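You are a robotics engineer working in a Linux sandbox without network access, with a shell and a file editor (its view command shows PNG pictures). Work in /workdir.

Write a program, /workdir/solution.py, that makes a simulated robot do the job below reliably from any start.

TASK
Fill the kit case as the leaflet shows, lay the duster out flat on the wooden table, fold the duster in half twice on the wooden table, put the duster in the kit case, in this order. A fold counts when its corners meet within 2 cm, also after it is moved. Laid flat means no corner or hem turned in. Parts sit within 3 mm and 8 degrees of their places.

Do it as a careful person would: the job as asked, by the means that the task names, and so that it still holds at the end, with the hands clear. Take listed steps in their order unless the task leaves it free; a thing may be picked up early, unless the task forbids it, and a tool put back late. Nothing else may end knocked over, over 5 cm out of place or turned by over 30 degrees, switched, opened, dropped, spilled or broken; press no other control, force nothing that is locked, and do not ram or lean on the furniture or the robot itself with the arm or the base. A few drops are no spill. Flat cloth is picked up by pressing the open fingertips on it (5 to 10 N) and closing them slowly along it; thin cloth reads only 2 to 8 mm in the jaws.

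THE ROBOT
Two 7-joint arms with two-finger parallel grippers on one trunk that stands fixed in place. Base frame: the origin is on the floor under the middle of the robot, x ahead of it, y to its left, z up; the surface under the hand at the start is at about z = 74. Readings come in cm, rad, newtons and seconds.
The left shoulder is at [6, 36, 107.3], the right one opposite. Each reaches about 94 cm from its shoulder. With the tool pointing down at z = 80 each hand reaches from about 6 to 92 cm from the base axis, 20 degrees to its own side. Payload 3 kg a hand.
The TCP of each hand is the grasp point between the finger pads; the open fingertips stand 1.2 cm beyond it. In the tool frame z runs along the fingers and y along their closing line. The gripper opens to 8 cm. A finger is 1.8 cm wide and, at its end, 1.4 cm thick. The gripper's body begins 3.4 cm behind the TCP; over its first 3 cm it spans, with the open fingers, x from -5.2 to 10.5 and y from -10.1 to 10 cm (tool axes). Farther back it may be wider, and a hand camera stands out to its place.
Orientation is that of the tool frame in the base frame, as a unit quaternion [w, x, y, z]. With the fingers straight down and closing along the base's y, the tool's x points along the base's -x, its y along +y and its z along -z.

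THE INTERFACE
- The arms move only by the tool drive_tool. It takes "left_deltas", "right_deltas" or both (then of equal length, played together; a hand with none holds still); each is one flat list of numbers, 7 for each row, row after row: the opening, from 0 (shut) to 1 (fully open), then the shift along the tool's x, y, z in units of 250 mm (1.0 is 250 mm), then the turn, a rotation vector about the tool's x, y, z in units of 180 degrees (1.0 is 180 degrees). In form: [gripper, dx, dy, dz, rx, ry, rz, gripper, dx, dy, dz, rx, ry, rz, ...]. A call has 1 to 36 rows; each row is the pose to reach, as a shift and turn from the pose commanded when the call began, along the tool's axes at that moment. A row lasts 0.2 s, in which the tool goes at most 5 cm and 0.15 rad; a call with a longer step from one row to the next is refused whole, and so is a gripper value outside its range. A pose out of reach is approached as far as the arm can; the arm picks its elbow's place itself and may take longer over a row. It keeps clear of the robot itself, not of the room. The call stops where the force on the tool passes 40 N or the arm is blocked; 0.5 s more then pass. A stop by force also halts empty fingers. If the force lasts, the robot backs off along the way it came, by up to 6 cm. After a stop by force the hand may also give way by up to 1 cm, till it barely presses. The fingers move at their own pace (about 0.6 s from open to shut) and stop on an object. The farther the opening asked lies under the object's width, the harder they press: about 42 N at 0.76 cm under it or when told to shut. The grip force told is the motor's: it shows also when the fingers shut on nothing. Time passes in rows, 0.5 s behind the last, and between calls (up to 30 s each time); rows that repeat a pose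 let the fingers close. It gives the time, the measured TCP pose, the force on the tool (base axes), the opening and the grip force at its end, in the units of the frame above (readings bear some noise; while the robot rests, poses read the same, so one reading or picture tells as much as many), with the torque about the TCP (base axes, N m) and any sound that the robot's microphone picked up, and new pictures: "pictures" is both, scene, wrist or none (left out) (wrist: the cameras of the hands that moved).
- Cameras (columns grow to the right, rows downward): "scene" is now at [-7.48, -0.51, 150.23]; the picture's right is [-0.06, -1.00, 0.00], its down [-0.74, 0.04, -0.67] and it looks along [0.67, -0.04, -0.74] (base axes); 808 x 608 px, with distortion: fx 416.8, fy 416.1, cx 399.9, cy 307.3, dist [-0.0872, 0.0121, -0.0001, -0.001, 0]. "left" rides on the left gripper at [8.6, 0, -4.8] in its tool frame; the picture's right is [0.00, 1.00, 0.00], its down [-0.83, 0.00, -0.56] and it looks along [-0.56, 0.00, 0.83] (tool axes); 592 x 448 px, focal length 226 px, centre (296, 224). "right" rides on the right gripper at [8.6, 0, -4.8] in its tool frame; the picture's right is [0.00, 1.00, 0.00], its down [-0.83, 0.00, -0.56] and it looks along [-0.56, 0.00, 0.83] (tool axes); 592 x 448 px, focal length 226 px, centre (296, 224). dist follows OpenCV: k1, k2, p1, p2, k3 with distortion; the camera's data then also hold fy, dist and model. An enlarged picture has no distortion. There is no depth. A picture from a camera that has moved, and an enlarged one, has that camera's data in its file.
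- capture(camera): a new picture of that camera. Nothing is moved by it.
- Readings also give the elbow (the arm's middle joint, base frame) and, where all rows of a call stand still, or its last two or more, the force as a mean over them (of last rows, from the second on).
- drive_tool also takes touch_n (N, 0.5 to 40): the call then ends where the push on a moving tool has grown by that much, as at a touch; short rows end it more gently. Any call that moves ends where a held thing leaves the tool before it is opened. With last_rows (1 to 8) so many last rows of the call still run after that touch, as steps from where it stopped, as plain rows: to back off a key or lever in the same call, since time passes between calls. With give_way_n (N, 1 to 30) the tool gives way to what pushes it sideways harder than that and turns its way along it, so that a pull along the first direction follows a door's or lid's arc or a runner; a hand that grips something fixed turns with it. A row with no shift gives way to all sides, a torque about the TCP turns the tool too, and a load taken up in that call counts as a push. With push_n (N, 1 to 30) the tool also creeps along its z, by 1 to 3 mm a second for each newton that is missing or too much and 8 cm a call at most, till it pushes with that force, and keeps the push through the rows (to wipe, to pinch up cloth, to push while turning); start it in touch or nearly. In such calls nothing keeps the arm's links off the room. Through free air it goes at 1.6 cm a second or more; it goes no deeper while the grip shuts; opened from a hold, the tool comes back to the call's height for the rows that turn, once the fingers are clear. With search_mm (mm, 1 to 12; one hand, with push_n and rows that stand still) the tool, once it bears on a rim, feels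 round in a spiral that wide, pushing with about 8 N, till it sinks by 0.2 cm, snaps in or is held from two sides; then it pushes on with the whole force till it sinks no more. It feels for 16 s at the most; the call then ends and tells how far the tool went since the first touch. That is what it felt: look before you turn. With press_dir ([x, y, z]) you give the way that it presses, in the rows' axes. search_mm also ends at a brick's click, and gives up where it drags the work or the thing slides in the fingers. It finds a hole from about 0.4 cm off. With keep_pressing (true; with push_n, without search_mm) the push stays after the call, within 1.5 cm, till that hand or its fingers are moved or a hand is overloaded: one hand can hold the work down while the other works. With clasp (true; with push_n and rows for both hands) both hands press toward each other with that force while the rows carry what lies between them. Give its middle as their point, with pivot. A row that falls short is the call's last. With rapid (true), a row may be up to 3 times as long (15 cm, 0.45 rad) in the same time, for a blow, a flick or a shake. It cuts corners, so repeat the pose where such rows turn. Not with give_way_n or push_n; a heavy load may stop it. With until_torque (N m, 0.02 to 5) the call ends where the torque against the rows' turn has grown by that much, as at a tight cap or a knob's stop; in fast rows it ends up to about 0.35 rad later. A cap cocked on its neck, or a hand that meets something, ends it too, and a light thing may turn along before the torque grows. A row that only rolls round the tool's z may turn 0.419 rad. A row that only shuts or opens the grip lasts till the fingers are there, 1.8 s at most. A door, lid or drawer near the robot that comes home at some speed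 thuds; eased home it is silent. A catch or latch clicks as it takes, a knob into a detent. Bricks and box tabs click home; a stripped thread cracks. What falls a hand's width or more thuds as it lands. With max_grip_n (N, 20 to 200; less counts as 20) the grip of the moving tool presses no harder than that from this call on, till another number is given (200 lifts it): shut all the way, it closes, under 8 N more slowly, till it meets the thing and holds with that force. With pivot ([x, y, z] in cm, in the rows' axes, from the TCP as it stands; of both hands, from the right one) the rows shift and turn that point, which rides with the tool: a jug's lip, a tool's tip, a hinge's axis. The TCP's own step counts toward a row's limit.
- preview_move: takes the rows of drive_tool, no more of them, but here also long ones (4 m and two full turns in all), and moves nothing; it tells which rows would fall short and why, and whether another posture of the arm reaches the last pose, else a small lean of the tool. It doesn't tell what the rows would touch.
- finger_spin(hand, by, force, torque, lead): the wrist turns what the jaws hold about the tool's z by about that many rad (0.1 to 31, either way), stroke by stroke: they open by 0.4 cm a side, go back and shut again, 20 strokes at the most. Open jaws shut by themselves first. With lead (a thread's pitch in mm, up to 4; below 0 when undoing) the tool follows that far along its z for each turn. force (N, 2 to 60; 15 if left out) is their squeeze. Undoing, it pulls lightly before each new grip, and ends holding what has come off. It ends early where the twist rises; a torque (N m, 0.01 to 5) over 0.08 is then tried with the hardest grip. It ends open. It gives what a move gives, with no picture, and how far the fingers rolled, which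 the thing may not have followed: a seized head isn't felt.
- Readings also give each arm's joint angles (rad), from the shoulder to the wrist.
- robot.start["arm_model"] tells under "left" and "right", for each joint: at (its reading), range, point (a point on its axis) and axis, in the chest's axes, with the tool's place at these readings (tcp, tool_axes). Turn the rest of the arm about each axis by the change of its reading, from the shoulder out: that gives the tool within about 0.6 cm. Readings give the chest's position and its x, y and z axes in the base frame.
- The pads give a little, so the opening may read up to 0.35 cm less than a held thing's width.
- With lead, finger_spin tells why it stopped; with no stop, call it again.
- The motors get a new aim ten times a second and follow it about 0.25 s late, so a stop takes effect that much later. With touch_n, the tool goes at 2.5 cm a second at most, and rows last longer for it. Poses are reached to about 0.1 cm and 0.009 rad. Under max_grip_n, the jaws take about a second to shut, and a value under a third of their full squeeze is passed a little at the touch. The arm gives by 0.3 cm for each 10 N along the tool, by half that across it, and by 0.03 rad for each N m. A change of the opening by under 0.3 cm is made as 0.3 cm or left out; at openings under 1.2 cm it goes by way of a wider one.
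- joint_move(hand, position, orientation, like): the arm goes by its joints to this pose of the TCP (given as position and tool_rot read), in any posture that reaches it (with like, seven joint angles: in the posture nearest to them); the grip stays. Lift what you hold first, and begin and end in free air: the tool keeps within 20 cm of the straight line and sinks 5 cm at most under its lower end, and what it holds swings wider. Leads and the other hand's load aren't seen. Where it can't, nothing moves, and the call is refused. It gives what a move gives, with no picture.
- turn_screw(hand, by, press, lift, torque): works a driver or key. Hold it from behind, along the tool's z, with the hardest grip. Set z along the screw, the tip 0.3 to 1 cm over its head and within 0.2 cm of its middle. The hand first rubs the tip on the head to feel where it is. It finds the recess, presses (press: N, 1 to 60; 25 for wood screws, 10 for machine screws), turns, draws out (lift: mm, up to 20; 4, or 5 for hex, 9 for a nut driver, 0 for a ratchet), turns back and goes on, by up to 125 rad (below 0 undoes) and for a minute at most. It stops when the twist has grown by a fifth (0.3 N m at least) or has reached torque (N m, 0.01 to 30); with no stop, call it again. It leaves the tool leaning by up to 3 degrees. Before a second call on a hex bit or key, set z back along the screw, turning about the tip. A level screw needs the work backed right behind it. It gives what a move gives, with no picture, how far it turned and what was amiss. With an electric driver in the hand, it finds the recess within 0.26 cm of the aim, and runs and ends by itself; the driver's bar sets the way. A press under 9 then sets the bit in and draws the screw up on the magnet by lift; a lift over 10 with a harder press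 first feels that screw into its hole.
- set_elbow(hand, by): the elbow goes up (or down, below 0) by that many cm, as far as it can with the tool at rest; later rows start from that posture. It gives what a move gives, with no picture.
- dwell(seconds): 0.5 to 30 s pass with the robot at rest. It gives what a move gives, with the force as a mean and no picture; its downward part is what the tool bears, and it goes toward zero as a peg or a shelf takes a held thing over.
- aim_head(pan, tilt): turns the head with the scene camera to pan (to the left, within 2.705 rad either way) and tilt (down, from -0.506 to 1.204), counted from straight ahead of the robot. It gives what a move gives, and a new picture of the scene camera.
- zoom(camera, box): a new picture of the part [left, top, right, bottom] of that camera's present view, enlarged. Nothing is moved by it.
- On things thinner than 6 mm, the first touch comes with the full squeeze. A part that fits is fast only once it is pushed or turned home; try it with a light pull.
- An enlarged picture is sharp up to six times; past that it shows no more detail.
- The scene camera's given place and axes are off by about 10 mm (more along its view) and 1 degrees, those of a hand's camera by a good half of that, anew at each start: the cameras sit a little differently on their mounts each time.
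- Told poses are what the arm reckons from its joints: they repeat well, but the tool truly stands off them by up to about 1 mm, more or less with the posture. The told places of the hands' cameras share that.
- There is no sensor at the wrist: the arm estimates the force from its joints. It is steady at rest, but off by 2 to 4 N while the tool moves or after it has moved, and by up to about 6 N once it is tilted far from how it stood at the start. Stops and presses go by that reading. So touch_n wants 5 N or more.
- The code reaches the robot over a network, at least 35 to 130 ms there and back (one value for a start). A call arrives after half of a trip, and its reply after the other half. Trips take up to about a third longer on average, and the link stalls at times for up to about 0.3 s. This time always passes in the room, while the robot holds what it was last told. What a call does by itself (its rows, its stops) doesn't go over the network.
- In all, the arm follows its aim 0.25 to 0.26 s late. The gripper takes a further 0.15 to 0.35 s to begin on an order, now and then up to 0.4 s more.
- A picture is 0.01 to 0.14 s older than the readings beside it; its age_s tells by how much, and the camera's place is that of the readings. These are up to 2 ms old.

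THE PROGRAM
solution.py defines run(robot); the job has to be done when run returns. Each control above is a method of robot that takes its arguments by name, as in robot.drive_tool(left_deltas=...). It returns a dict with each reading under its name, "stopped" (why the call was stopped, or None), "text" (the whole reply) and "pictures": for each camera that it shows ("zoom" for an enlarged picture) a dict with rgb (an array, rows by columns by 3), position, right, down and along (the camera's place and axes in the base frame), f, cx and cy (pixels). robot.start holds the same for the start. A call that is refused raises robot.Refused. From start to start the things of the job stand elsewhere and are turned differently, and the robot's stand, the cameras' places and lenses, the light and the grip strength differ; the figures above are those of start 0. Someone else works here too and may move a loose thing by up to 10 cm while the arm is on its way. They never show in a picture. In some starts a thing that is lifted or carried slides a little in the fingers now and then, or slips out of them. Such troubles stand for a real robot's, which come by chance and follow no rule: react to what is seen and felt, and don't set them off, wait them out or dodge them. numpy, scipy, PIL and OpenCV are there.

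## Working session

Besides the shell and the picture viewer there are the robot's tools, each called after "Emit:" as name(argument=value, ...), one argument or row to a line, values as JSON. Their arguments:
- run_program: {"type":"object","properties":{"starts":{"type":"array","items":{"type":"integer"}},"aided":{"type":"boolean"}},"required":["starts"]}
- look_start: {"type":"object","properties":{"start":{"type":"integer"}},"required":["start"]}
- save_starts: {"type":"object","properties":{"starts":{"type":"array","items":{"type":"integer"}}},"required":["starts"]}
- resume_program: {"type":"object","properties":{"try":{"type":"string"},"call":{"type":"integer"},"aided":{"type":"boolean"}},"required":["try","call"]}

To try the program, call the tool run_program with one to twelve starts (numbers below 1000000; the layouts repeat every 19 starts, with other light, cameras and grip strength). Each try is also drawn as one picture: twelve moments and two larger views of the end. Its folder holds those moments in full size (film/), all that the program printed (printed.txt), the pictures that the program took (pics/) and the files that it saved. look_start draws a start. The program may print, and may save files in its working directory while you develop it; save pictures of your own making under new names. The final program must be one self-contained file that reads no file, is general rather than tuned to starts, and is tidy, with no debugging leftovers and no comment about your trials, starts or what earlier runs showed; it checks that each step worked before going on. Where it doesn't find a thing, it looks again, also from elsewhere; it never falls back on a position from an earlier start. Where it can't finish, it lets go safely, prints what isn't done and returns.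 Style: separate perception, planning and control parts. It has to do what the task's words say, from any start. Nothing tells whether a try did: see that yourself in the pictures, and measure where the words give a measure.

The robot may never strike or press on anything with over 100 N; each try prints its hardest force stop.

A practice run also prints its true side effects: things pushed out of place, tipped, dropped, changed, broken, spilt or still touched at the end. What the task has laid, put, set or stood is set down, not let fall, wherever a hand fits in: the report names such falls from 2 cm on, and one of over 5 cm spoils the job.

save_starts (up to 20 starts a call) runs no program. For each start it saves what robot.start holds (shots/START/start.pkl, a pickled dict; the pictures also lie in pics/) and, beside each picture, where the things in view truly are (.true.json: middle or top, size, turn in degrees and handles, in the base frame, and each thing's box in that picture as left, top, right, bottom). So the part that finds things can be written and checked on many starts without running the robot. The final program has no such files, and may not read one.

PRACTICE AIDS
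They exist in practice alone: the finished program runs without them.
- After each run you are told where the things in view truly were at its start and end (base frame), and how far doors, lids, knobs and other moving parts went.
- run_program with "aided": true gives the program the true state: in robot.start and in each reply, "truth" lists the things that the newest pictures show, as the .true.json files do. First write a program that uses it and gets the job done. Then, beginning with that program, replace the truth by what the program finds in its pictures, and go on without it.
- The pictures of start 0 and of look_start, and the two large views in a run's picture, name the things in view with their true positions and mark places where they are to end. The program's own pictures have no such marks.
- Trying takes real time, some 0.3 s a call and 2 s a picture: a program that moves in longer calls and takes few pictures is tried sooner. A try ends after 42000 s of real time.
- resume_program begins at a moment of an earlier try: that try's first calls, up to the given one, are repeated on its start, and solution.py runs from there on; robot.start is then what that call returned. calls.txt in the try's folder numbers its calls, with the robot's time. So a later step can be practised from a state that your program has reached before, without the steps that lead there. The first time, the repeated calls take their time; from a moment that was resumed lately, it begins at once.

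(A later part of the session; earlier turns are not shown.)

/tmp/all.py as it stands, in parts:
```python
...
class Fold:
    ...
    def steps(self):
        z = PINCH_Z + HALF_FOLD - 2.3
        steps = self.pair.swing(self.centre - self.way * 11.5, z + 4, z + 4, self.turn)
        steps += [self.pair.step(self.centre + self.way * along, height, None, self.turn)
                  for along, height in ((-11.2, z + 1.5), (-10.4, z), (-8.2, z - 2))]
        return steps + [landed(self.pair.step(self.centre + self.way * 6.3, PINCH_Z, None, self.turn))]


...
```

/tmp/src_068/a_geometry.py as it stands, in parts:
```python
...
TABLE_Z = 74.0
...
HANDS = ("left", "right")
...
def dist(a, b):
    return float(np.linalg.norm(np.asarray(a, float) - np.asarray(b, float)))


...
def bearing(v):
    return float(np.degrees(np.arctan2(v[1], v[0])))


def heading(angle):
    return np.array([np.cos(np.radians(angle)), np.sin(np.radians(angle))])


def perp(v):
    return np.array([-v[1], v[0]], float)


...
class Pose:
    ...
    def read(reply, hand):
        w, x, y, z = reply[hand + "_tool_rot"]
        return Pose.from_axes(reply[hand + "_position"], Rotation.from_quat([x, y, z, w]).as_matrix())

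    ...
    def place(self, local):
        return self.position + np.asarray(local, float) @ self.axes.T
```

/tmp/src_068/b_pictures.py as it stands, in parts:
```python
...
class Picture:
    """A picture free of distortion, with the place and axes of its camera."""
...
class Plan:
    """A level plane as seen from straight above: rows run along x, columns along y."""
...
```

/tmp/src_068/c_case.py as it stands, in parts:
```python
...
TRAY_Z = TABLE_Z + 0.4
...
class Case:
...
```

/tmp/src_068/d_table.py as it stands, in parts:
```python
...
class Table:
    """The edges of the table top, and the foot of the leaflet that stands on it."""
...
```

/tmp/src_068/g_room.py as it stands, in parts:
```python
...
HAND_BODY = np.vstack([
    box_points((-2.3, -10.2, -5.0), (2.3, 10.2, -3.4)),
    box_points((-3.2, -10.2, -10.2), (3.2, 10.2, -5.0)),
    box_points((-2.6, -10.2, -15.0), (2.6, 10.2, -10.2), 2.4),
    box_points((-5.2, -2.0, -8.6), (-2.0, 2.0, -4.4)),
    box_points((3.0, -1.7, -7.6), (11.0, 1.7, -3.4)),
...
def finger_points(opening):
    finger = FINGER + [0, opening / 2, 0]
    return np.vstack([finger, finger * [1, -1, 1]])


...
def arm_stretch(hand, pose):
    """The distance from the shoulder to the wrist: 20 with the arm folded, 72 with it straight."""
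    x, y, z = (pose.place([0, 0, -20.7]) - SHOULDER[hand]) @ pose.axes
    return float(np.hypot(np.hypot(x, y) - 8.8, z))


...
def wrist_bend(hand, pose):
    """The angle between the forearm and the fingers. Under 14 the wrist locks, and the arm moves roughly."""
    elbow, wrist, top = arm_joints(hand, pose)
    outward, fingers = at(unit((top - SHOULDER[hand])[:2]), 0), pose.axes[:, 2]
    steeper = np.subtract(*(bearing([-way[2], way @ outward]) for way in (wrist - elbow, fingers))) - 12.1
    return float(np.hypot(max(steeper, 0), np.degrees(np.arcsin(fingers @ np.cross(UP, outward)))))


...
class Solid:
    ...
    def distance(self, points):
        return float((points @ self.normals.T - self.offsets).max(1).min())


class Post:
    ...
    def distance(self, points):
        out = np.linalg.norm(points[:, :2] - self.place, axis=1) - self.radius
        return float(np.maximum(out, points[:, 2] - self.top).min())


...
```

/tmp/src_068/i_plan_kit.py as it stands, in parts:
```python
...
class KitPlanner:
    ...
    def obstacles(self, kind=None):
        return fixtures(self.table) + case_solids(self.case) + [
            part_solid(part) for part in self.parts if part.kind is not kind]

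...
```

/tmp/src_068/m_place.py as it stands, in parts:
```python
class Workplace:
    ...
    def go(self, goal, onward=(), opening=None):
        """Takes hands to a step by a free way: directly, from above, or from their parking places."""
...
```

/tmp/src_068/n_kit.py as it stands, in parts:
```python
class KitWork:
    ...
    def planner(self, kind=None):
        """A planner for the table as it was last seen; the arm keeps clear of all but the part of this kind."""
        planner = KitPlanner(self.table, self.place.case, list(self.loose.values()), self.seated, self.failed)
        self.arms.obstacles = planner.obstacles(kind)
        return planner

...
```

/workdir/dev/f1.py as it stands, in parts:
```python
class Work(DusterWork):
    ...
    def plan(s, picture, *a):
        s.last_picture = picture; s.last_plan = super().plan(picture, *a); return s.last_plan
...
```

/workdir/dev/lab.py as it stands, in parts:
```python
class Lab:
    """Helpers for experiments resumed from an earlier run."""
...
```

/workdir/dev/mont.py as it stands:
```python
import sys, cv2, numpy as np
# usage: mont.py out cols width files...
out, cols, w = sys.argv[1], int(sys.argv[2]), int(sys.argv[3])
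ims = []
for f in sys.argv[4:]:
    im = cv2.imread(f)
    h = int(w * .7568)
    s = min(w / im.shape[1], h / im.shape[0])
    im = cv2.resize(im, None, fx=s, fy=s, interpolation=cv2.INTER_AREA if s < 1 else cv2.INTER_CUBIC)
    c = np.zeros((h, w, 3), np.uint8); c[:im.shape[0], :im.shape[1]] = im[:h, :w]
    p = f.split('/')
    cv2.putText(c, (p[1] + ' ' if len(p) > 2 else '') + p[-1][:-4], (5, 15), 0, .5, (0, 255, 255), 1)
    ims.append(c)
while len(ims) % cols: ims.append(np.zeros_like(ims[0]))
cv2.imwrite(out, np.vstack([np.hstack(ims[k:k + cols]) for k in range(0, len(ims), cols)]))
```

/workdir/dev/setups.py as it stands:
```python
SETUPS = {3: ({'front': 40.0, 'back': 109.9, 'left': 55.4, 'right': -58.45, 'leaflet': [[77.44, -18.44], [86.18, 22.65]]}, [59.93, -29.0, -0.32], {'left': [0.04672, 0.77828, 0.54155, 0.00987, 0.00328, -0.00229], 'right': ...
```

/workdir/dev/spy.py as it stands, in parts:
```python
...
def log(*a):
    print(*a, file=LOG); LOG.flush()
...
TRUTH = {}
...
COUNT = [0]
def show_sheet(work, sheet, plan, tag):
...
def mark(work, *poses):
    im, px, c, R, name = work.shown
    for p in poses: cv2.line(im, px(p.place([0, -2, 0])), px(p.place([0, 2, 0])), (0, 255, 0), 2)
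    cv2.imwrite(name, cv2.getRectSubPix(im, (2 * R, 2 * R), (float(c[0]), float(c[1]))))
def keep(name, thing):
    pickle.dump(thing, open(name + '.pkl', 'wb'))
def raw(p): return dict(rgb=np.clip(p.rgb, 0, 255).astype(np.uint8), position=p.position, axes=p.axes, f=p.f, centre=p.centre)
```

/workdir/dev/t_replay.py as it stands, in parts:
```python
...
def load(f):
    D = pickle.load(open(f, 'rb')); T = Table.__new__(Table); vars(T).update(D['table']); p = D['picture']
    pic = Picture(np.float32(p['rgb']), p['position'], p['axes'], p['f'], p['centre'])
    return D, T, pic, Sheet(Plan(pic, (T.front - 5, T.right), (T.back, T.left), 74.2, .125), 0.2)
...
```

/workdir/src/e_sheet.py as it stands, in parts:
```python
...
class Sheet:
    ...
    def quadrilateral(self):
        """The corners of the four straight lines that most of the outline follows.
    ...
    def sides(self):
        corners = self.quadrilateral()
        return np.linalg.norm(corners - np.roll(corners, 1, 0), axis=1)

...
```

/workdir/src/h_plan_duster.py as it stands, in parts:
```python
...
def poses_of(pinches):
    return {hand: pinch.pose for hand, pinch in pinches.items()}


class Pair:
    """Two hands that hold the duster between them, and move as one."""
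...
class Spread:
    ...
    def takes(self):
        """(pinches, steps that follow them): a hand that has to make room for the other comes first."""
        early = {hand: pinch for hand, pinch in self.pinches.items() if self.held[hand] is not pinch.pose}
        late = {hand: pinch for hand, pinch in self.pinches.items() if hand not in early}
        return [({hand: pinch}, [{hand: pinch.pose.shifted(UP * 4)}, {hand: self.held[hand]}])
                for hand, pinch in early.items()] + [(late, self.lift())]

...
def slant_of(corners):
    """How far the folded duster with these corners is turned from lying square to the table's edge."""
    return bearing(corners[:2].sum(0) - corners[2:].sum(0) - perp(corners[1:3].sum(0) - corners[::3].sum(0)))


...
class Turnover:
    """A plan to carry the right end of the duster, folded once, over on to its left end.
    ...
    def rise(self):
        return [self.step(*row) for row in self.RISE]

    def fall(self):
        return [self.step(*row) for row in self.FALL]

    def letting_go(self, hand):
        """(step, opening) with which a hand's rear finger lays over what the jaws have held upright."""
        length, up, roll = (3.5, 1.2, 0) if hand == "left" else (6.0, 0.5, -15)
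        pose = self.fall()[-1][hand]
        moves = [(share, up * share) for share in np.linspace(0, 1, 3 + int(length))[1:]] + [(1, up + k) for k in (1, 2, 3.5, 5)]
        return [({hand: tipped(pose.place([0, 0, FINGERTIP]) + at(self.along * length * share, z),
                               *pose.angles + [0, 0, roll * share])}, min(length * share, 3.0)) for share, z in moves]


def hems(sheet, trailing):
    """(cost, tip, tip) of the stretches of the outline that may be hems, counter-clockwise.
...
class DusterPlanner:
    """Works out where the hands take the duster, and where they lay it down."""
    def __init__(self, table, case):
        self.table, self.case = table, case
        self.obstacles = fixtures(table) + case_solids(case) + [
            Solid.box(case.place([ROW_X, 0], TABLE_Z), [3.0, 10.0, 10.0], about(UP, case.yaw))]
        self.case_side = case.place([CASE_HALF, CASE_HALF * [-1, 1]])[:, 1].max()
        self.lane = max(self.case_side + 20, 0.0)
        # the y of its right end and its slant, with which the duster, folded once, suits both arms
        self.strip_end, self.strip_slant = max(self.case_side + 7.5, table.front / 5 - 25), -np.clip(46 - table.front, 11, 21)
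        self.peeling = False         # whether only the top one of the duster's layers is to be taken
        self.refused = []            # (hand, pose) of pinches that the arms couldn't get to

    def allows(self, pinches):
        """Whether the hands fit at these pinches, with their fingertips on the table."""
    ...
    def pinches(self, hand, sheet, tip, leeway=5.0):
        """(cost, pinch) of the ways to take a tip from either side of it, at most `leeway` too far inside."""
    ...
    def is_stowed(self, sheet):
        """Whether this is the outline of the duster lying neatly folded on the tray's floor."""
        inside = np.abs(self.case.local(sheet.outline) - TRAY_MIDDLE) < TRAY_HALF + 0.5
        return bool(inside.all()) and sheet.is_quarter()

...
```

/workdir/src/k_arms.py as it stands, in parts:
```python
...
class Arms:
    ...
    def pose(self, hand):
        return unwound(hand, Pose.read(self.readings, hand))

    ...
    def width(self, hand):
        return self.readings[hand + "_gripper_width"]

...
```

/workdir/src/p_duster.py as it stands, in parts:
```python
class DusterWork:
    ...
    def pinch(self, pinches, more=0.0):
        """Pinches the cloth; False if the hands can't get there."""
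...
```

```bash
cd /workdir; cat > dev/t_cl5.py <<'E'
import glob, pickle
for f in sorted(glob.glob('/workdir/src/*.py')): exec(open(f).read())
np.set_printoptions(precision=1, suppress=True, linewidth=200)
seen = {}
for f in sorted(glob.glob('runs/06[5-8]_*/look01.pkl')):
    D = pickle.load(open(f, 'rb'))
    if 'case' in D: seen[int(f.split('start')[1].split('/')[0]) % 19] = (D['table'], D['case'])
exec(open('dev/setups.py').read())
for k, v in SETUPS.items(): seen.setdefault(k, v[:2])
for k in (8, 15, 3):
    table, case = seen[k]
    T = Table.__new__(Table); vars(T).update(table); T.leaflet = np.array(T.leaflet); P = DusterPlanner(T, Case(*case)); F = T.front
    for slant in (-11, -16, -21, -26):
      for more in (7.5, 9, 10.5, 12):
        v = heading(slant); u = perp(v); C = np.array([F - 2.8, P.case_side + more])
        t = Turnover(F, np.array([C + v * 16.6, C + v * 16.6 + u * 33.3, C + u * 33.3, C]), 58); steps = t.rise() + t.fall(); go = [s['left'] for s, _ in t.letting_go('left')]
        print(k, round(F), slant, more, P.allows({'right': t.pinch}), [round(o.distance(np.vstack([t.pinch.pose.place(HAND_BODY), t.pinch.pose.place(finger_points(5.0))])), 1) for o in P.obstacles[3:]], 'str', [round(arm_stretch('left', p), 1) for p in (steps[-1]['left'], go[4], go[-1])])
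E
python3 dev/t_cl5.py
```

```text
8 30 -11 7.5 True [4.1, 1.4, 16.6, 2.7, 3.5] str [22.6, 21.5, 19.4]
8 30 -11 9 True [4.1, 1.6, 18.1, 4.2, 5.0] str [22.1, 21.3, 19.2]
8 30 -11 10.5 True [4.1, 1.6, 19.6, 5.7, 6.5] str [21.7, 21.1, 19.0]
8 30 -11 12 True [4.1, 1.6, 21.1, 7.2, 8.0] str [21.4, 20.9, 18.9]
8 30 -16 7.5 False [3.1, 0.2, 14.9, 1.4, 3.3] str [25.0, 24.4, 22.6]
8 30 -16 9 True [3.1, 1.5, 16.4, 1.8, 3.7] str [24.6, 24.2, 22.4]
8 30 -16 10.5 True [3.1, 1.6, 17.9, 3.3, 4.1] str [24.2, 24.0, 22.2]
8 30 -16 12 True [3.1, 1.6, 19.4, 4.8, 5.6] str [24.0, 23.9, 22.1]
8 30 -21 7.5 False [2.9, -0.3, 13.3, 1.2, 3.4] str [27.7, 27.5, 25.9]
8 30 -21 9 False [2.9, -0.2, 14.8, 1.7, 3.4] str [27.3, 27.2, 25.7]
8 30 -21 10.5 True [2.9, 1.2, 16.3, 2.0, 3.9] str [26.9, 27.0, 25.5]
8 30 -21 12 True [2.9, 1.6, 17.8, 2.4, 4.3] str [26.6, 26.9, 25.4]
8 30 -26 7.5 False [2.5, -0.3, 12.0, 1.8, 4.0] str [30.5, 30.6, 29.3]
8 30 -26 9 False [2.5, -0.2, 13.3, 1.8, 4.0] str [30.1, 30.4, 29.1]
8 30 -26 10.5 False [2.5, -0.2, 14.8, 1.8, 4.0] str [29.7, 30.2, 28.9]
8 30 -26 12 False [2.5, 0.5, 16.3, 2.2, 4.0] str [29.4, 30.0, 28.7]
15 25 -11 7.5 True [4.1, 1.5, 16.7, 2.7, 3.5] str [21.1, 19.2, 16.6]
15 25 -11 9 True [4.1, 1.6, 18.2, 4.2, 5.0] str [20.4, 18.6, 15.9]
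15 25 -11 10.5 True [4.1, 1.6, 19.7, 5.7, 6.5] str [19.7, 18.1, 15.4]
15 25 -11 12 True [4.1, 1.6, 21.2, 7.2, 8.0] str [19.1, 17.7, 15.0]
15 25 -16 7.5 False [3.1, 0.2, 15.0, 1.5, 3.3] str [23.1, 21.7, 19.5]
15 25 -16 9 True [3.1, 1.6, 16.5, 1.8, 3.7] str [22.4, 21.1, 18.9]
15 25 -16 10.5 True [3.1, 1.6, 18.0, 3.3, 4.1] str [21.8, 20.6, 18.4]
15 25 -16 12 True [3.1, 1.6, 19.5, 4.8, 5.6] str [21.2, 20.2, 18.0]
15 25 -21 7.5 False [2.9, -0.2, 13.4, 1.3, 3.3] str [25.4, 24.5, 22.6]
15 25 -21 9 False [2.9, -0.2, 14.9, 1.7, 3.5] str [24.8, 23.9, 22.1]
15 25 -21 10.5 True [2.9, 1.2, 16.4, 2.1, 3.9] str [24.2, 23.5, 21.6]
15 25 -21 12 True [2.9, 1.6, 17.9, 2.5, 4.4] str [23.6, 23.1, 21.2]
15 25 -26 7.5 False [2.5, -0.3, 12.1, 1.8, 4.0] str [28.0, 27.5, 25.9]
15 25 -26 9 False [2.5, -0.3, 13.4, 1.8, 4.0] str [27.4, 27.0, 25.4]
15 25 -26 10.5 False [2.5, -0.2, 14.9, 1.8, 4.0] str [26.8, 26.5, 24.9]
15 25 -26 12 True [2.5, 0.5, 16.4, 2.3, 4.1] str [26.2, 26.1, 24.5]
3 40 -11 7.5 True [4.1, 1.4, 16.6, 2.7, 3.5] str [30.8, 30.3, 28.8]
3 40 -11 9 True [4.1, 1.6, 18.1, 4.2, 5.0] str [30.5, 30.1, 28.6]
3 40 -11 10.5 True [4.1, 1.6, 19.6, 5.7, 6.5] str [30.2, 30.0, 28.5]
3 40 -11 12 True [4.1, 1.6, 21.1, 7.2, 8.0] str [30.0, 29.9, 28.5]
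3 40 -16 7.5 False [3.1, 0.1, 14.9, 1.4, 3.2] str [33.6, 33.5, 32.2]
3 40 -16 9 True [3.1, 1.5, 16.4, 1.8, 3.7] str [33.3, 33.3, 32.0]
3 40 -16 10.5 True [3.1, 1.6, 17.9, 3.3, 4.1] str [33.0, 33.1, 31.9]
3 40 -16 12 True [3.1, 1.6, 19.4, 4.8, 5.6] str [32.8, 33.1, 31.8]
3 40 -21 7.5 False [2.9, -0.3, 13.3, 1.3, 3.4] str [36.5, 36.7, 35.6]
3 40 -21 9 False [2.9, -0.3, 14.8, 1.7, 3.4] str [36.2, 36.5, 35.4]
3 40 -21 10.5 True [2.9, 1.1, 16.3, 2.0, 3.8] str [35.9, 36.4, 35.2]
3 40 -21 12 True [2.9, 1.6, 17.8, 2.4, 4.3] str [35.7, 36.3, 35.2]
3 40 -26 7.5 False [2.5, -0.3, 12.0, 1.8, 4.0] str [39.4, 40.0, 39.0]
3 40 -26 9 False [2.5, -0.2, 13.3, 1.8, 4.0] str [39.1, 39.8, 38.8]
3 40 -26 10.5 False [2.5, -0.2, 14.8, 1.8, 4.0] str [38.9, 39.6, 38.6]
3 40 -26 12 False [2.5, 0.5, 16.3, 2.2, 4.0] str [38.7, 39.5, 38.5]
```

```bash
cd /workdir; python3 - <<'E'
p='src/h_plan_duster.py'; s=open(p).read()
s=s.replace('''        # the y of its right end and its slant, with which the duster, folded once, suits both arms
        self.strip_end, self.strip_slant = max(self.case_side + 7.5, table.front / 5 - 25), -np.clip(46 - table.front, 11, 21)
''','''        # the slant and the y of its right end with which the duster, folded once, suits both arms
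        self.strip_slant = -np.clip(56.5 - 1.3 * table.front, 11, 24)
        self.strip_end = max(self.case_side + 4.2 - 0.31 * self.strip_slant, table.front / 5 - 25)
''')
s=s.replace('''        moves = [(share, up * share) for share in np.linspace(0, 1, 3 + int(length))[1:]] + [(1, up + k) for k in (1, 2, 3.5, 5)]
''','''        moves = [(share, up * share) for share in np.linspace(0, 1, 3 + int(length))[1:]]
        moves += [(1, up + more) for more in (1, 2, 3.5)]
''')
open(p,'w').write(s)
E
python3 dev/t_cl3.py | cut -c1-150
cat > dev/work.py <<'E'
def mismatch():
    c = np.array(TRUTH['duster']['own_corners'])
    return np.array([[dist(a, b) for b in c] for a in c])[np.triu_indices(4, 1)].round(1)
def variant_rng(robot):
    return np.random.default_rng(int(robot.start['pictures']['scene']['rgb'][::37, ::41].astype(int).sum()))
class Logged(DusterWork):
    tag = 'x'; order = None
    def sheet_in(s, picture, z):
        s.pictures = getattr(s, 'pictures', [])[-1:] + [picture]
        return super().sheet_in(picture, z)
    def rel(s, tag, fresh=True):
        """own corners in the order FL, NL, NR, FR of the flat duster, from the first"""
        if not TRUTH.get('duster') or s.order is None: return
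        if fresh: s.arms.robot.capture(camera='scene')
        c = np.array(TRUTH['duster']['own_corners'])[s.order]
        log('REL', tag, c[0], (c - c[0])[1:].round(1).tolist(), 'max', mismatch().max(), 'top', TRUTH['duster']['top_z'], [s.arms.width(h) for h in HANDS], 'call', s.arms.robot.n)
    def look(s, z=TABLE_Z + 0.2):
        sheet = super().look(z); t = s.table
        show_sheet(s, sheet, Plan(s.pictures[0], (t.front - 5, t.right), (t.back, t.left), 74.2, .125), s.tag)
        keep(f'look{COUNT[0]:02d}', dict(picture=raw(s.pictures[1]), truth=TRUTH.get('duster'), table=vars(s.table), tag=s.tag, case=(*s.place.case.middle, s.place.case.yaw), mount=s.eyes.mount))
        if s.tag.startswith(('fold', 'stow')): log('FOLDED', s.tag, sheet.sides().round(1), round(sheet.area), 'slant', round(slant_of(sheet.quadrilateral()), 1), sheet.quadrilateral()[2:].round(1).tolist()); s.rel('look', False)
        else: log('  hems', [(round(float(c), 1), a.place.round(1).tolist(), b.place.round(1).tolist()) for c, a, b in sorted(hems(sheet, s.trailing), key=lambda h: h[0])[:3]])
        return sheet
    def pinch(s, pinches, more=0.0):
        mark(s, *[p.pose for p in pinches.values()]); ok = super().pinch(pinches, more)
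        log('PINCH' if ok else 'NOPINCH', s.tag, more, {h: s.arms.width(h) for h in pinches}, [(p.opening, p.push, p.pose.angles.round().astype(int).tolist(), round(wrist_bend(h, p.pose)), s.arms.readings[h + '_joint angles'][5]) for h, p in pinches.items()])
        return ok
    def drag_out(s, *a):
        s.tag = 'drag'; return super().drag_out(*a)
    def smooth(s, sheet):
        s.tag = 'smooth'; log('SMOOTH'); return super().smooth(sheet)
    def stroke(s, presses, shifts, turn=0.0):
        mark(s, *[p.pose for p in presses.values()]); return super().stroke(presses, shifts, turn)
    def spread(s, plan):
        s.tag = 'toward' if plan.way < 0 else 'away'; log('LAY', s.tag, 'turn', round(Pair(poses_of(plan.pinches)).turn), 'takes', len(plan.takes()), 'slack', plan.slack, 'peel', s.planner.peeling, {h: a[0].round() for h, a in plan.pair.angles.items()})
        return super().spread(plan)
    def lay_by_hem(s, sheet, most):
        s.tag = 'fetch'; return super().lay_by_hem(sheet, most)
    def lay_flat(s):
        s.tag = 'unfold' if s.tag != 'x' else 'x'; return super().lay_flat()
    def first_fold(s, plan):
        s.tag = 'fold1'; log('PLAN fold1', plan.centre)
        if TRUTH.get('duster'):
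            c = np.array(TRUTH['duster']['own_corners'])[:, :2]; s.order = np.argsort([bearing(p - c.mean(0)) % 360 for p in c]); s.rel('flat', False)
        return super().first_fold(plan)
    def second_fold(s):
        s.tag = 'fold2'; ok = super().second_fold(); log('FOLD2', ok); return ok
    def scoop(s, plan):
        ok = super().scoop(plan); log('SCOOP', s.tag, ok, plan.hand, s.arms.width(plan.hand)); s.rel('scooped'); return ok
    def aim(s, plan):
        s.rel('top'); before = plan.near, plan.far; ok = super().aim(plan); log('AIM', ok, *before, '->', plan.near, plan.far); return ok
    def stow(s):
        s.tag = 'stow'; ok = super().stow(); log('STOW', ok); return ok
    def carry(s, steps, pace):
        ok = super().carry(steps, pace)
        if not ok: log('CARRYFAIL')
        elif s.tag.startswith(('fold', 'stow')): s.rel('carried')
        return ok
E
cat > dev/c27.py <<'E'
def run(robot):
    k = int(open('/workdir/dev/which').read()); lab = Lab(robot, *SETUPS[k])
    try:
        w = Logged(lab.place); lab.robot.capture(camera='scene'); c = np.array(TRUTH['duster']['own_corners']); w.seen_at = c[:, 1].mean()
        w.order = sorted(range(4), key=lambda i: (c[i, 1] < c[:, 1].mean(), c[i, 2] * np.sign(c[i, 1] - c[:, 1].mean())))
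        ok = w.second_fold() and w.stow(); sheet = w.look(TRAY_Z + 0.4); log('STOWED', w.planner.is_stowed(sheet), lab.robot.time)
    except Exception: log(traceback.format_exc()); print('crashed')
E
echo 15 > dev/which; dev/build.sh dev/setups.py dev/lab.py dev/work.py dev/c27.py; grep -o "^SETUPS.*" dev/setups.py | grep -oE "[ {][0-9]+: \(" 
```

```text
0 F 35 side -23.2 c [14.   1.1] end -15.5 slide True -11.1 scoop str 61 gap 6 bend 16 str [25.6, 61.8] lean -19 clear 1.6 slide2 [-4.7 -5.6] str 56
1 F 35 side -33.1 c [14.  -1.3] end -18.0 slide True -11.0 scoop str 63 gap 6 bend 16 str [26.6, 60.4] lean -19 clear 1.6 slide2 [-4.6 -5.6] str 54
2 F 30 side -28.1 c [14.  -1.9] end -18.6 slide True -17.4 scoop str 62 gap 6 bend 17 str [26.3, 56.4] lean -19 clear 1.6 slide2 [-7.2 -4.3] str 52
3 F 40 side -18.2 c [14.  6.] end -10.6 slide True -11.0 scoop str 58 gap 5 bend 20 str [29.2, 68.8] lean -19 clear 1.6 slide2 [-4.6 -5.6] str 62
4 F 30 side -28.2 c [14.  -1.9] end -18.6 slide True -17.4 scoop str 63 gap 6 bend 17 str [26.4, 56.3] lean -19 clear 1.6 slide2 [-7.2 -4.3] str 52
5 F 30 side -38.1 c [14.  -2.3] end -19.0 slide True -17.4 scoop str 63 gap 6 bend 17 str [26.5, 56.1] lean -19 clear 1.6 slide2 [-7.2 -4.3] str 51
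6 F 40 side -18.2 c [14.   6.1] end -10.6 slide True -11.0 scoop str 58 gap 5 bend 20 str [29.2, 68.8] lean -19 clear 1.6 slide2 [-4.6 -5.6] str 62
7 F 45 side -23.1 c [14.   1.1] end -15.5 slide True -11.0 scoop str 65 gap 3 bend 21 str [35.0, 69.0] lean -18 clear 1.6 slide2 [-4.6 -5.6] str 60
8 F 30 side -18.1 c [14.   8.1] end -8.5 slide True -17.4 scoop str 53 gap 6 bend 18 str [23.6, 63.0] lean -19 clear 1.6 slide2 [-7.2 -4.3] str 61
9 F 40 side -23.0 c [14.   1.3] end -15.4 slide True -11.0 scoop str 62 gap 5 bend 19 str [30.2, 65.7] lean -19 clear 1.6 slide2 [-4.6 -5.6] str 58
10 F 35 side -23.2 c [14.  1.] end -15.6 slide True -11.0 scoop str 61 gap 6 bend 16 str [25.8, 62.0] lean -19 clear 1.6 slide2 [-4.6 -5.6] str 56
11 F 35 side -28.2 c [14.  -1.3] end -18.0 slide True -11.0 scoop str 63 gap 6 bend 16 str [26.6, 60.4] lean -19 clear 1.6 slide2 [-4.6 -5.6] str 54
12 F 30 side -28.0 c [14.  -1.7] end -18.4 slide True -17.4 scoop str 62 gap 6 bend 17 str [26.3, 56.5] lean -19 clear 1.6 slide2 [-7.2 -4.3] str 52
13 F 30 side -37.9 c [14.  -2.3] end -19.0 slide True -17.4 scoop str 63 gap 6 bend 17 str [26.5, 56.1] lean -19 clear 1.6 slide2 [-7.2 -4.3] str 51
15 F 25 side -23.1 c [14.   5.2] end -11.4 slide True -24.0 scoop str 55 gap 6 bend 18 str [23.7, 56.8] lean -19 clear 1.6 slide2 [-9.6 -2.6] str 57
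17 F 25 side -33.1 c [14.  -3.3] end -20.0 slide True -24.0 scoop str 63 gap 6 bend 17 str [26.8, 52.2] lean -19 clear 1.6 slide2 [-9.6 -2.6] str 49
2728 solution.py
{3: (
 15: (
 5: (
 6: (
 0: (
 17: (
```

Emit:
resume_program(
  try="054_start15",
  call=117,
  aided=true,
)

```text
start 15: the program ran to its end; ended at 328 s after 70 calls; force stops 0; side effects: none; picture: runs/073_start15/film.png
truly, at the start (base frame, cm): contact fluid bottle middle [69.9, -41.8, 78.3], turned 125.0 degrees; swab tube middle [64.2, -39.6, 78.3], turned 54.0 degrees; polish tin middle [51.5, -57.0, 76.8], turned -15.0 degrees; dust brush middle [43.1, -51.0, 77.8], turned -65.0 degrees; cleaning cartridge middle [33.4, -51.1, 77.3], turned -24.0 degrees; duster middle [54.4, 27.2, 76.1], its own corners [[51.0, 23.1, 74.1], [42.4, 29.6, 74.1], [59.0, 24.9, 78.6], [62.6, 19.3, 74.1]], 23% lying open; wooden table top [60.0, -6.5, 74.0], turned 90.0 degrees; kit case top [40.7, -34.0, 74.4], turned 90.0 degrees; leaflet middle [75.6, -5.7, 87.3], turned -80.0 degrees; kit case middle [45.0, -34.0, 76.0], turned -90.0 degrees
truly, at the end (base frame, cm): contact fluid bottle middle [69.9, -41.8, 78.3], turned 125.0 degrees; swab tube middle [64.2, -39.6, 78.3], turned 54.0 degrees; polish tin middle [51.5, -57.0, 76.8], turned -15.0 degrees; dust brush middle [43.1, -51.0, 77.8], turned -65.0 degrees; cleaning cartridge middle [33.4, -51.1, 77.3], turned -24.0 degrees; duster middle [30.5, 6.3, 74.5], its own corners [[22.0, 13.8, 74.9], [23.6, 14.3, 73.7], [24.6, 14.5, 74.2], [23.0, 14.9, 73.5]], 27% lying open; wooden table top [60.0, -6.5, 74.0], turned 90.0 degrees; kit case top [40.7, -34.0, 74.4], turned 90.0 degrees; kit case middle [45.0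, -34.0, 76.0], turned -90.0 degrees
```

```bash
cd /workdir; cat > dev/rel.sh <<'E'
#!/bin/bash
# log lines and montage of the newest n runs: rel.sh n cols width
cd /workdir; ds=$(ls -d runs/* | tail -${1:-1}); for d in $ds; do echo $d; grep -vE "^   #| call [0-9]+ \[\[|^LOOK|  hems" $d/log.txt | cut -c1-190; grep -E "^   #.*(STOP|short)" $d/log.txt | cut -c1-260 | head -5; done; python3 dev/mont.py v/a.png ${2:-6} ${3:-260} $(for d in $ds; do ls $d/top_*.jpg; done)
E
dev/rel.sh 1 4 330
```

```text
runs/073_start15
FOLDED fold2 [16.4 33.4 16.5 33.4] 555 slant -0.3 [[34.9, 20.8], [34.9, -12.6]]
REL look [35.1 20.8 74.1] [[1.1, 0.0, 0.4], [-0.1, -33.4, 0.9], [-0.2, -33.8, 0.0]] max 33.8 top 75.4 [7.99, 7.99] call 5
FOLDED fold2 [16.4 33.7 16.5 33.2] 556 slant -23.7 [[35.7, 19.1], [22.4, -11.4]]
REL look [35.8 19.2 74.1] [[1.0, -0.5, 0.5], [-13.4, -30.5, 0.8], [-13.4, -30.9, -0.7]] max 33.7 top 75.4 [7.99, 7.99] call 16
SCOOP fold2 True left 0.22
REL scooped [35.8 19.2 74.1] [[0.9, -0.5, 0.4], [-11.1, -30.5, 4.1], [-11.3, -30.5, 3.8]] max 32.7 top 78.2 [0.22, 7.99] call 25
PINCH fold2 0.0 {'right': 0.51} [(5.0, 9.0, [156, -16, 0], 22, 0.374)]
REL carried [37.2 17.  74.1] [[0.9, -0.5, 0.3], [-6.7, -13.8, 17.0], [-7.0, -13.9, 17.0]] max 23.0 top 91.1 [0.22, 0.51] call 35
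REL top [37.2 17.  74.1] [[0.9, -0.5, 0.3], [-6.7, -13.9, 17.0], [-7.0, -14.0, 17.0]] max 23.1 top 91.1 [0.22, 0.51] call 36
AIM True [35.65 19.08] [50.76 12.52] -> [37.21 16.9 ] [49.08 10.41]
REL carried [38.  17.7 74.1] [[1.0, -0.6, 0.7], [0.0, -2.0, 3.8], [-0.4, -2.4, 4.1]] max 4.8 top 78.2 [0.19, 0.51] call 41
FOLD2 True
FOLDED stow [16.8 17.  17.9 16.5] 289 slant -29.7 [[37.0, 18.5], [28.8, 4.1]]
REL look [38.1 17.7 74.1] [[0.9, -0.4, 0.2], [-0.1, 0.8, 0.0], [-1.2, 0.2, 1.3]] max 2.4 top 76.8 [7.94, 7.99] call 53
FOLDED stow [17.2 17.1 18.2 16.6] 295 slant -0.0 [[22.0, 14.4], [22.0, -2.1]]
REL look [23.6 14.3 73.7] [[1.0, 0.2, 0.5], [-0.6, 0.6, -0.2], [-1.6, -0.5, 1.2]] max 2.8 top 76.5 [7.94, 7.99] call 66
STOW False
FOLDED stow [17.  16.9 17.9 16.4] 288 slant 0.0 [[22.1, 14.3], [22.1, -2.1]]
REL look [23.6 14.3 73.7] [[1.0, 0.2, 0.5], [-0.6, 0.6, -0.2], [-1.6, -0.5, 1.2]] max 2.8 top 76.5 [7.94, 7.99] call 70
STOWED False 327.2
```

View /workdir/v/a.png

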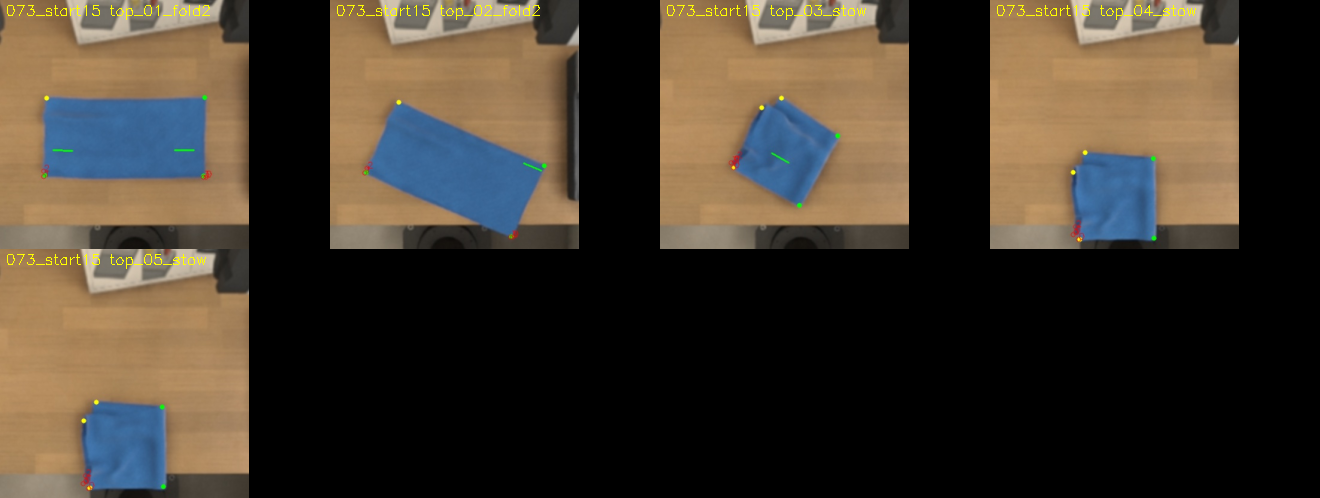

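```bash
cd /workdir; ls runs/073_start15/pics | grep -v json | tr '\n' ' '; python3 dev/mont.py v/a.png 3 440 $(ls runs/073_start15/pics/*.png | sed -n '/03[5-9]_/p')
```

```text
143_zoom.png 144_scene.png 147_left.png 148_zoom.png 159_left.png 160_zoom.png 170_scene.png 181_scene.png 182_scene.png 183_left.png 184_zoom.png 187_scene.png 199_left.png 200_zoom.png 213_left.png 214_zoom.png 217_left.png 218_zoom.png Traceback (most recent call last):
  File "/workdir/dev/mont.py", line 15, in <module>
    cv2.imwrite(out, np.vstack([np.hstack(ims[k:k + cols]) for k in range(0, len(ims), cols)]))
                     ~~~~~~~~~^^^^^^^^^^^^^^^^^^^^^^^^^^^^^^^^^^^^^^^^^^^^^^^^^^^^^^^^^^^^^^^^
    return _nx.concatenate(arrs, 0, dtype=dtype, casting=casting)
           ~~~~~~~~~~~~~~~^^^^^^^^^^^^^^^^^^^^^^^^^^^^^^^^^^^^^^^
ValueError: need at least one array to concatenate
```

View /workdir/v/a.png

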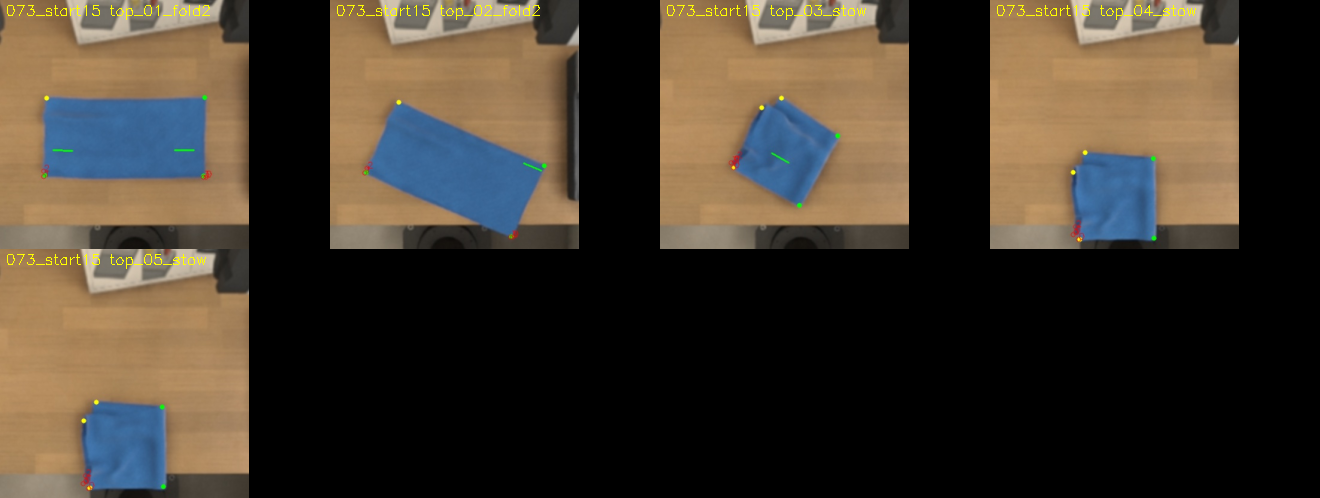

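```bash
cd /workdir; d=runs/073_start15/pics; python3 dev/mont.py v/a.png 3 440 $d/183_left.png $d/184_zoom.png $d/182_scene.png
```

```text
(no output)
```

View /workdir/v/a.png

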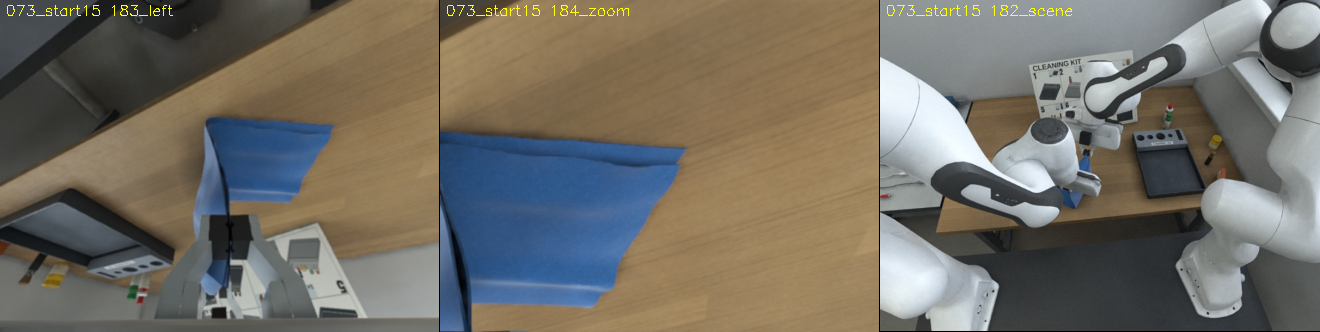

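```bash
cd /workdir; cat src/b_pictures.py | sed -n 1,120p | grep -vE '^\s*$' | head -110; cat > dev/t_step.py <<'E'
import glob, pickle, sys
for f in sorted(glob.glob('/workdir/src/*.py')): exec(open(f).read())
def load(f):
    D = pickle.load(open(f, 'rb')); p = D['picture']; pic = Picture.__new__(Picture); vars(pic).update(p); pic.rgb = pic.rgb.astype(np.float32); pic.size = np.array(pic.rgb.shape[1::-1]); return D, pic
E
ls runs/06[5-8]_*/look*.pkl | wc -l
```

```text
# =====================================================================================
# Perception
# =====================================================================================
class Picture:
    """A picture free of distortion, with the place and axes of its camera."""
    def __init__(self, rgb, position, axes, f, centre):
        self.rgb, self.position, self.axes, self.f, self.centre = rgb, position, axes, f, centre
    @staticmethod
    def read(data):
        axes = Rotation.from_matrix([data["right"], data["down"], data["along"]]).as_matrix()
        return Picture(np.ascontiguousarray(data["rgb"], np.float32),
                       np.array(data["position"], float), axes, data["f"],
                       np.array([data["cx"], data["cy"]]))
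    def remounted(self, mount):
        """The same picture from a camera shifted (cm) and turned (rad) along its own axes."""
        return Picture(self.rgb, self.position + mount[:3] @ self.axes,
                       Rotation.from_rotvec(mount[3:6]).as_matrix() @ self.axes,
                       self.f, self.centre)
    def tinted(self, gains):
        return Picture(self.rgb * np.float32(gains), self.position, self.axes, self.f, self.centre)
    def above_fingers(self):
        """The part of a hand's whole picture that its fingers leave free."""
        return Picture(self.rgb[:int(0.645 * len(self.rgb))], self.position, self.axes, self.f, self.centre)
    def painted(self, things, colour):
        """The picture with convex things, given by points, painted over."""
        rgb = self.rgb.copy()
        for points in things:
            cv2.fillConvexPoly(rgb, cv2.convexHull(np.int32(self.project(points))), colour.tolist())
        return Picture(rgb, self.position, self.axes, self.f, self.centre)
    @property
    def size(self):
        return np.array(self.rgb.shape[1::-1])
    def project(self, points):
        seen = (np.asarray(points, float) - self.position) @ self.axes.T
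        return self.f * seen[..., :2] / np.maximum(seen[..., 2:], 1e-2) + self.centre
    def rays(self, pixels):
        flat = (np.asarray(pixels, float) - self.centre) / self.f
        return np.concatenate([flat, np.ones_like(flat[..., :1])], -1) @ self.axes
    def on_level(self, pixels, z):
        rays = self.rays(pixels)
        return self.position + rays * (z - self.position[2]) / np.minimum(rays[..., 2:], -1e-6)
    def shows(self, pixels, margin=1.0):
        return np.all((pixels > margin) & (pixels < self.size - margin), axis=-1)
    def sample(self, pixels, image=None):
        where = np.float32(pixels - 0.5)
        return cv2.remap(self.rgb if image is None else image, where[..., 0], where[..., 1],
                         cv2.INTER_LINEAR)
    def box_round(self, points, margin=6):
        pixels = self.project(points)
        low = np.clip(pixels.min(0) - margin, 0, self.size - 16)
        high = np.clip(pixels.max(0) + margin, low + 16, self.size)
        return [int(v) for v in (*low, *high)]
class Plan:
    """A level plane as seen from straight above: rows run along x, columns along y."""
    def __init__(self, picture, low, high, z, cell):
        self.low, self.cell = np.array(low, float), cell
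        x, y = np.meshgrid(np.arange(low[0], high[0], cell), np.arange(low[1], high[1], cell),
                           indexing="ij")
        self.places = np.stack([x, y], -1)
        pixels = picture.project(np.stack([x, y, np.full_like(x, z)], -1))
        self.seen = picture.shows(pixels)
        self.rgb = picture.sample(pixels)
def trace_edges(picture, image, points, normals, reach, signed=True):
    """Finds a model's edges in `image`, within `reach` cm along their normals.
    With `signed`, only steps that rise along the normal count. Returns for each point the
    pixel of the edge, the direction across it, the pixels per cm and the step's strength.
    """
    start = picture.project(points)
    along = (picture.project(points + normals * 0.01) - start) / 0.01
    scale = np.linalg.norm(along, axis=1)
    offsets = np.linspace(-reach, reach, 41)
    pixels = start[:, None] + along[:, None] * offsets[None, :, None]
    profile = picture.sample(pixels, image).reshape(len(points), len(offsets), -1)
    blur = np.clip(0.7 / (np.median(scale) * (offsets[1] - offsets[0])), 0.7, 6)
    slope = ndimage.gaussian_filter1d(profile, blur, axis=1, order=1, mode="nearest") * blur
    slope = np.maximum(slope[..., 0], 0) if signed else np.linalg.norm(slope, axis=2)
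    best = np.argmax(slope * (1 - 0.4 * (offsets / reach) ** 2), axis=1).clip(1, len(offsets) - 2)
    before, peak, after = (slope[np.arange(len(points)), best + k] for k in (-1, 0, 1))
    between = np.clip(0.5 * (after - before) / np.maximum(2 * peak - before - after, 1e-6), -1, 1)
    found = offsets[best] + between * (offsets[1] - offsets[0])
    strength = peak * picture.shows(pixels).all(1) * (np.abs(found) < 0.9 * reach)
    return start + along * found[:, None], along / scale[:, None], scale, strength
def brightness(rgb):
    return rgb.mean(-1)
def blueness(rgb):
    return (rgb[..., 2] - rgb[..., 0]) / (rgb[..., 2] + rgb[..., 0] + 20)
def largest_patch(mask, weight=None):
    labels, count = ndimage.label(mask)
    if count == 0:
        return mask
    sizes = ndimage.sum(mask if weight is None else weight, labels, np.arange(1, count + 1))
    return labels == 1 + np.argmax(sizes)
934
```

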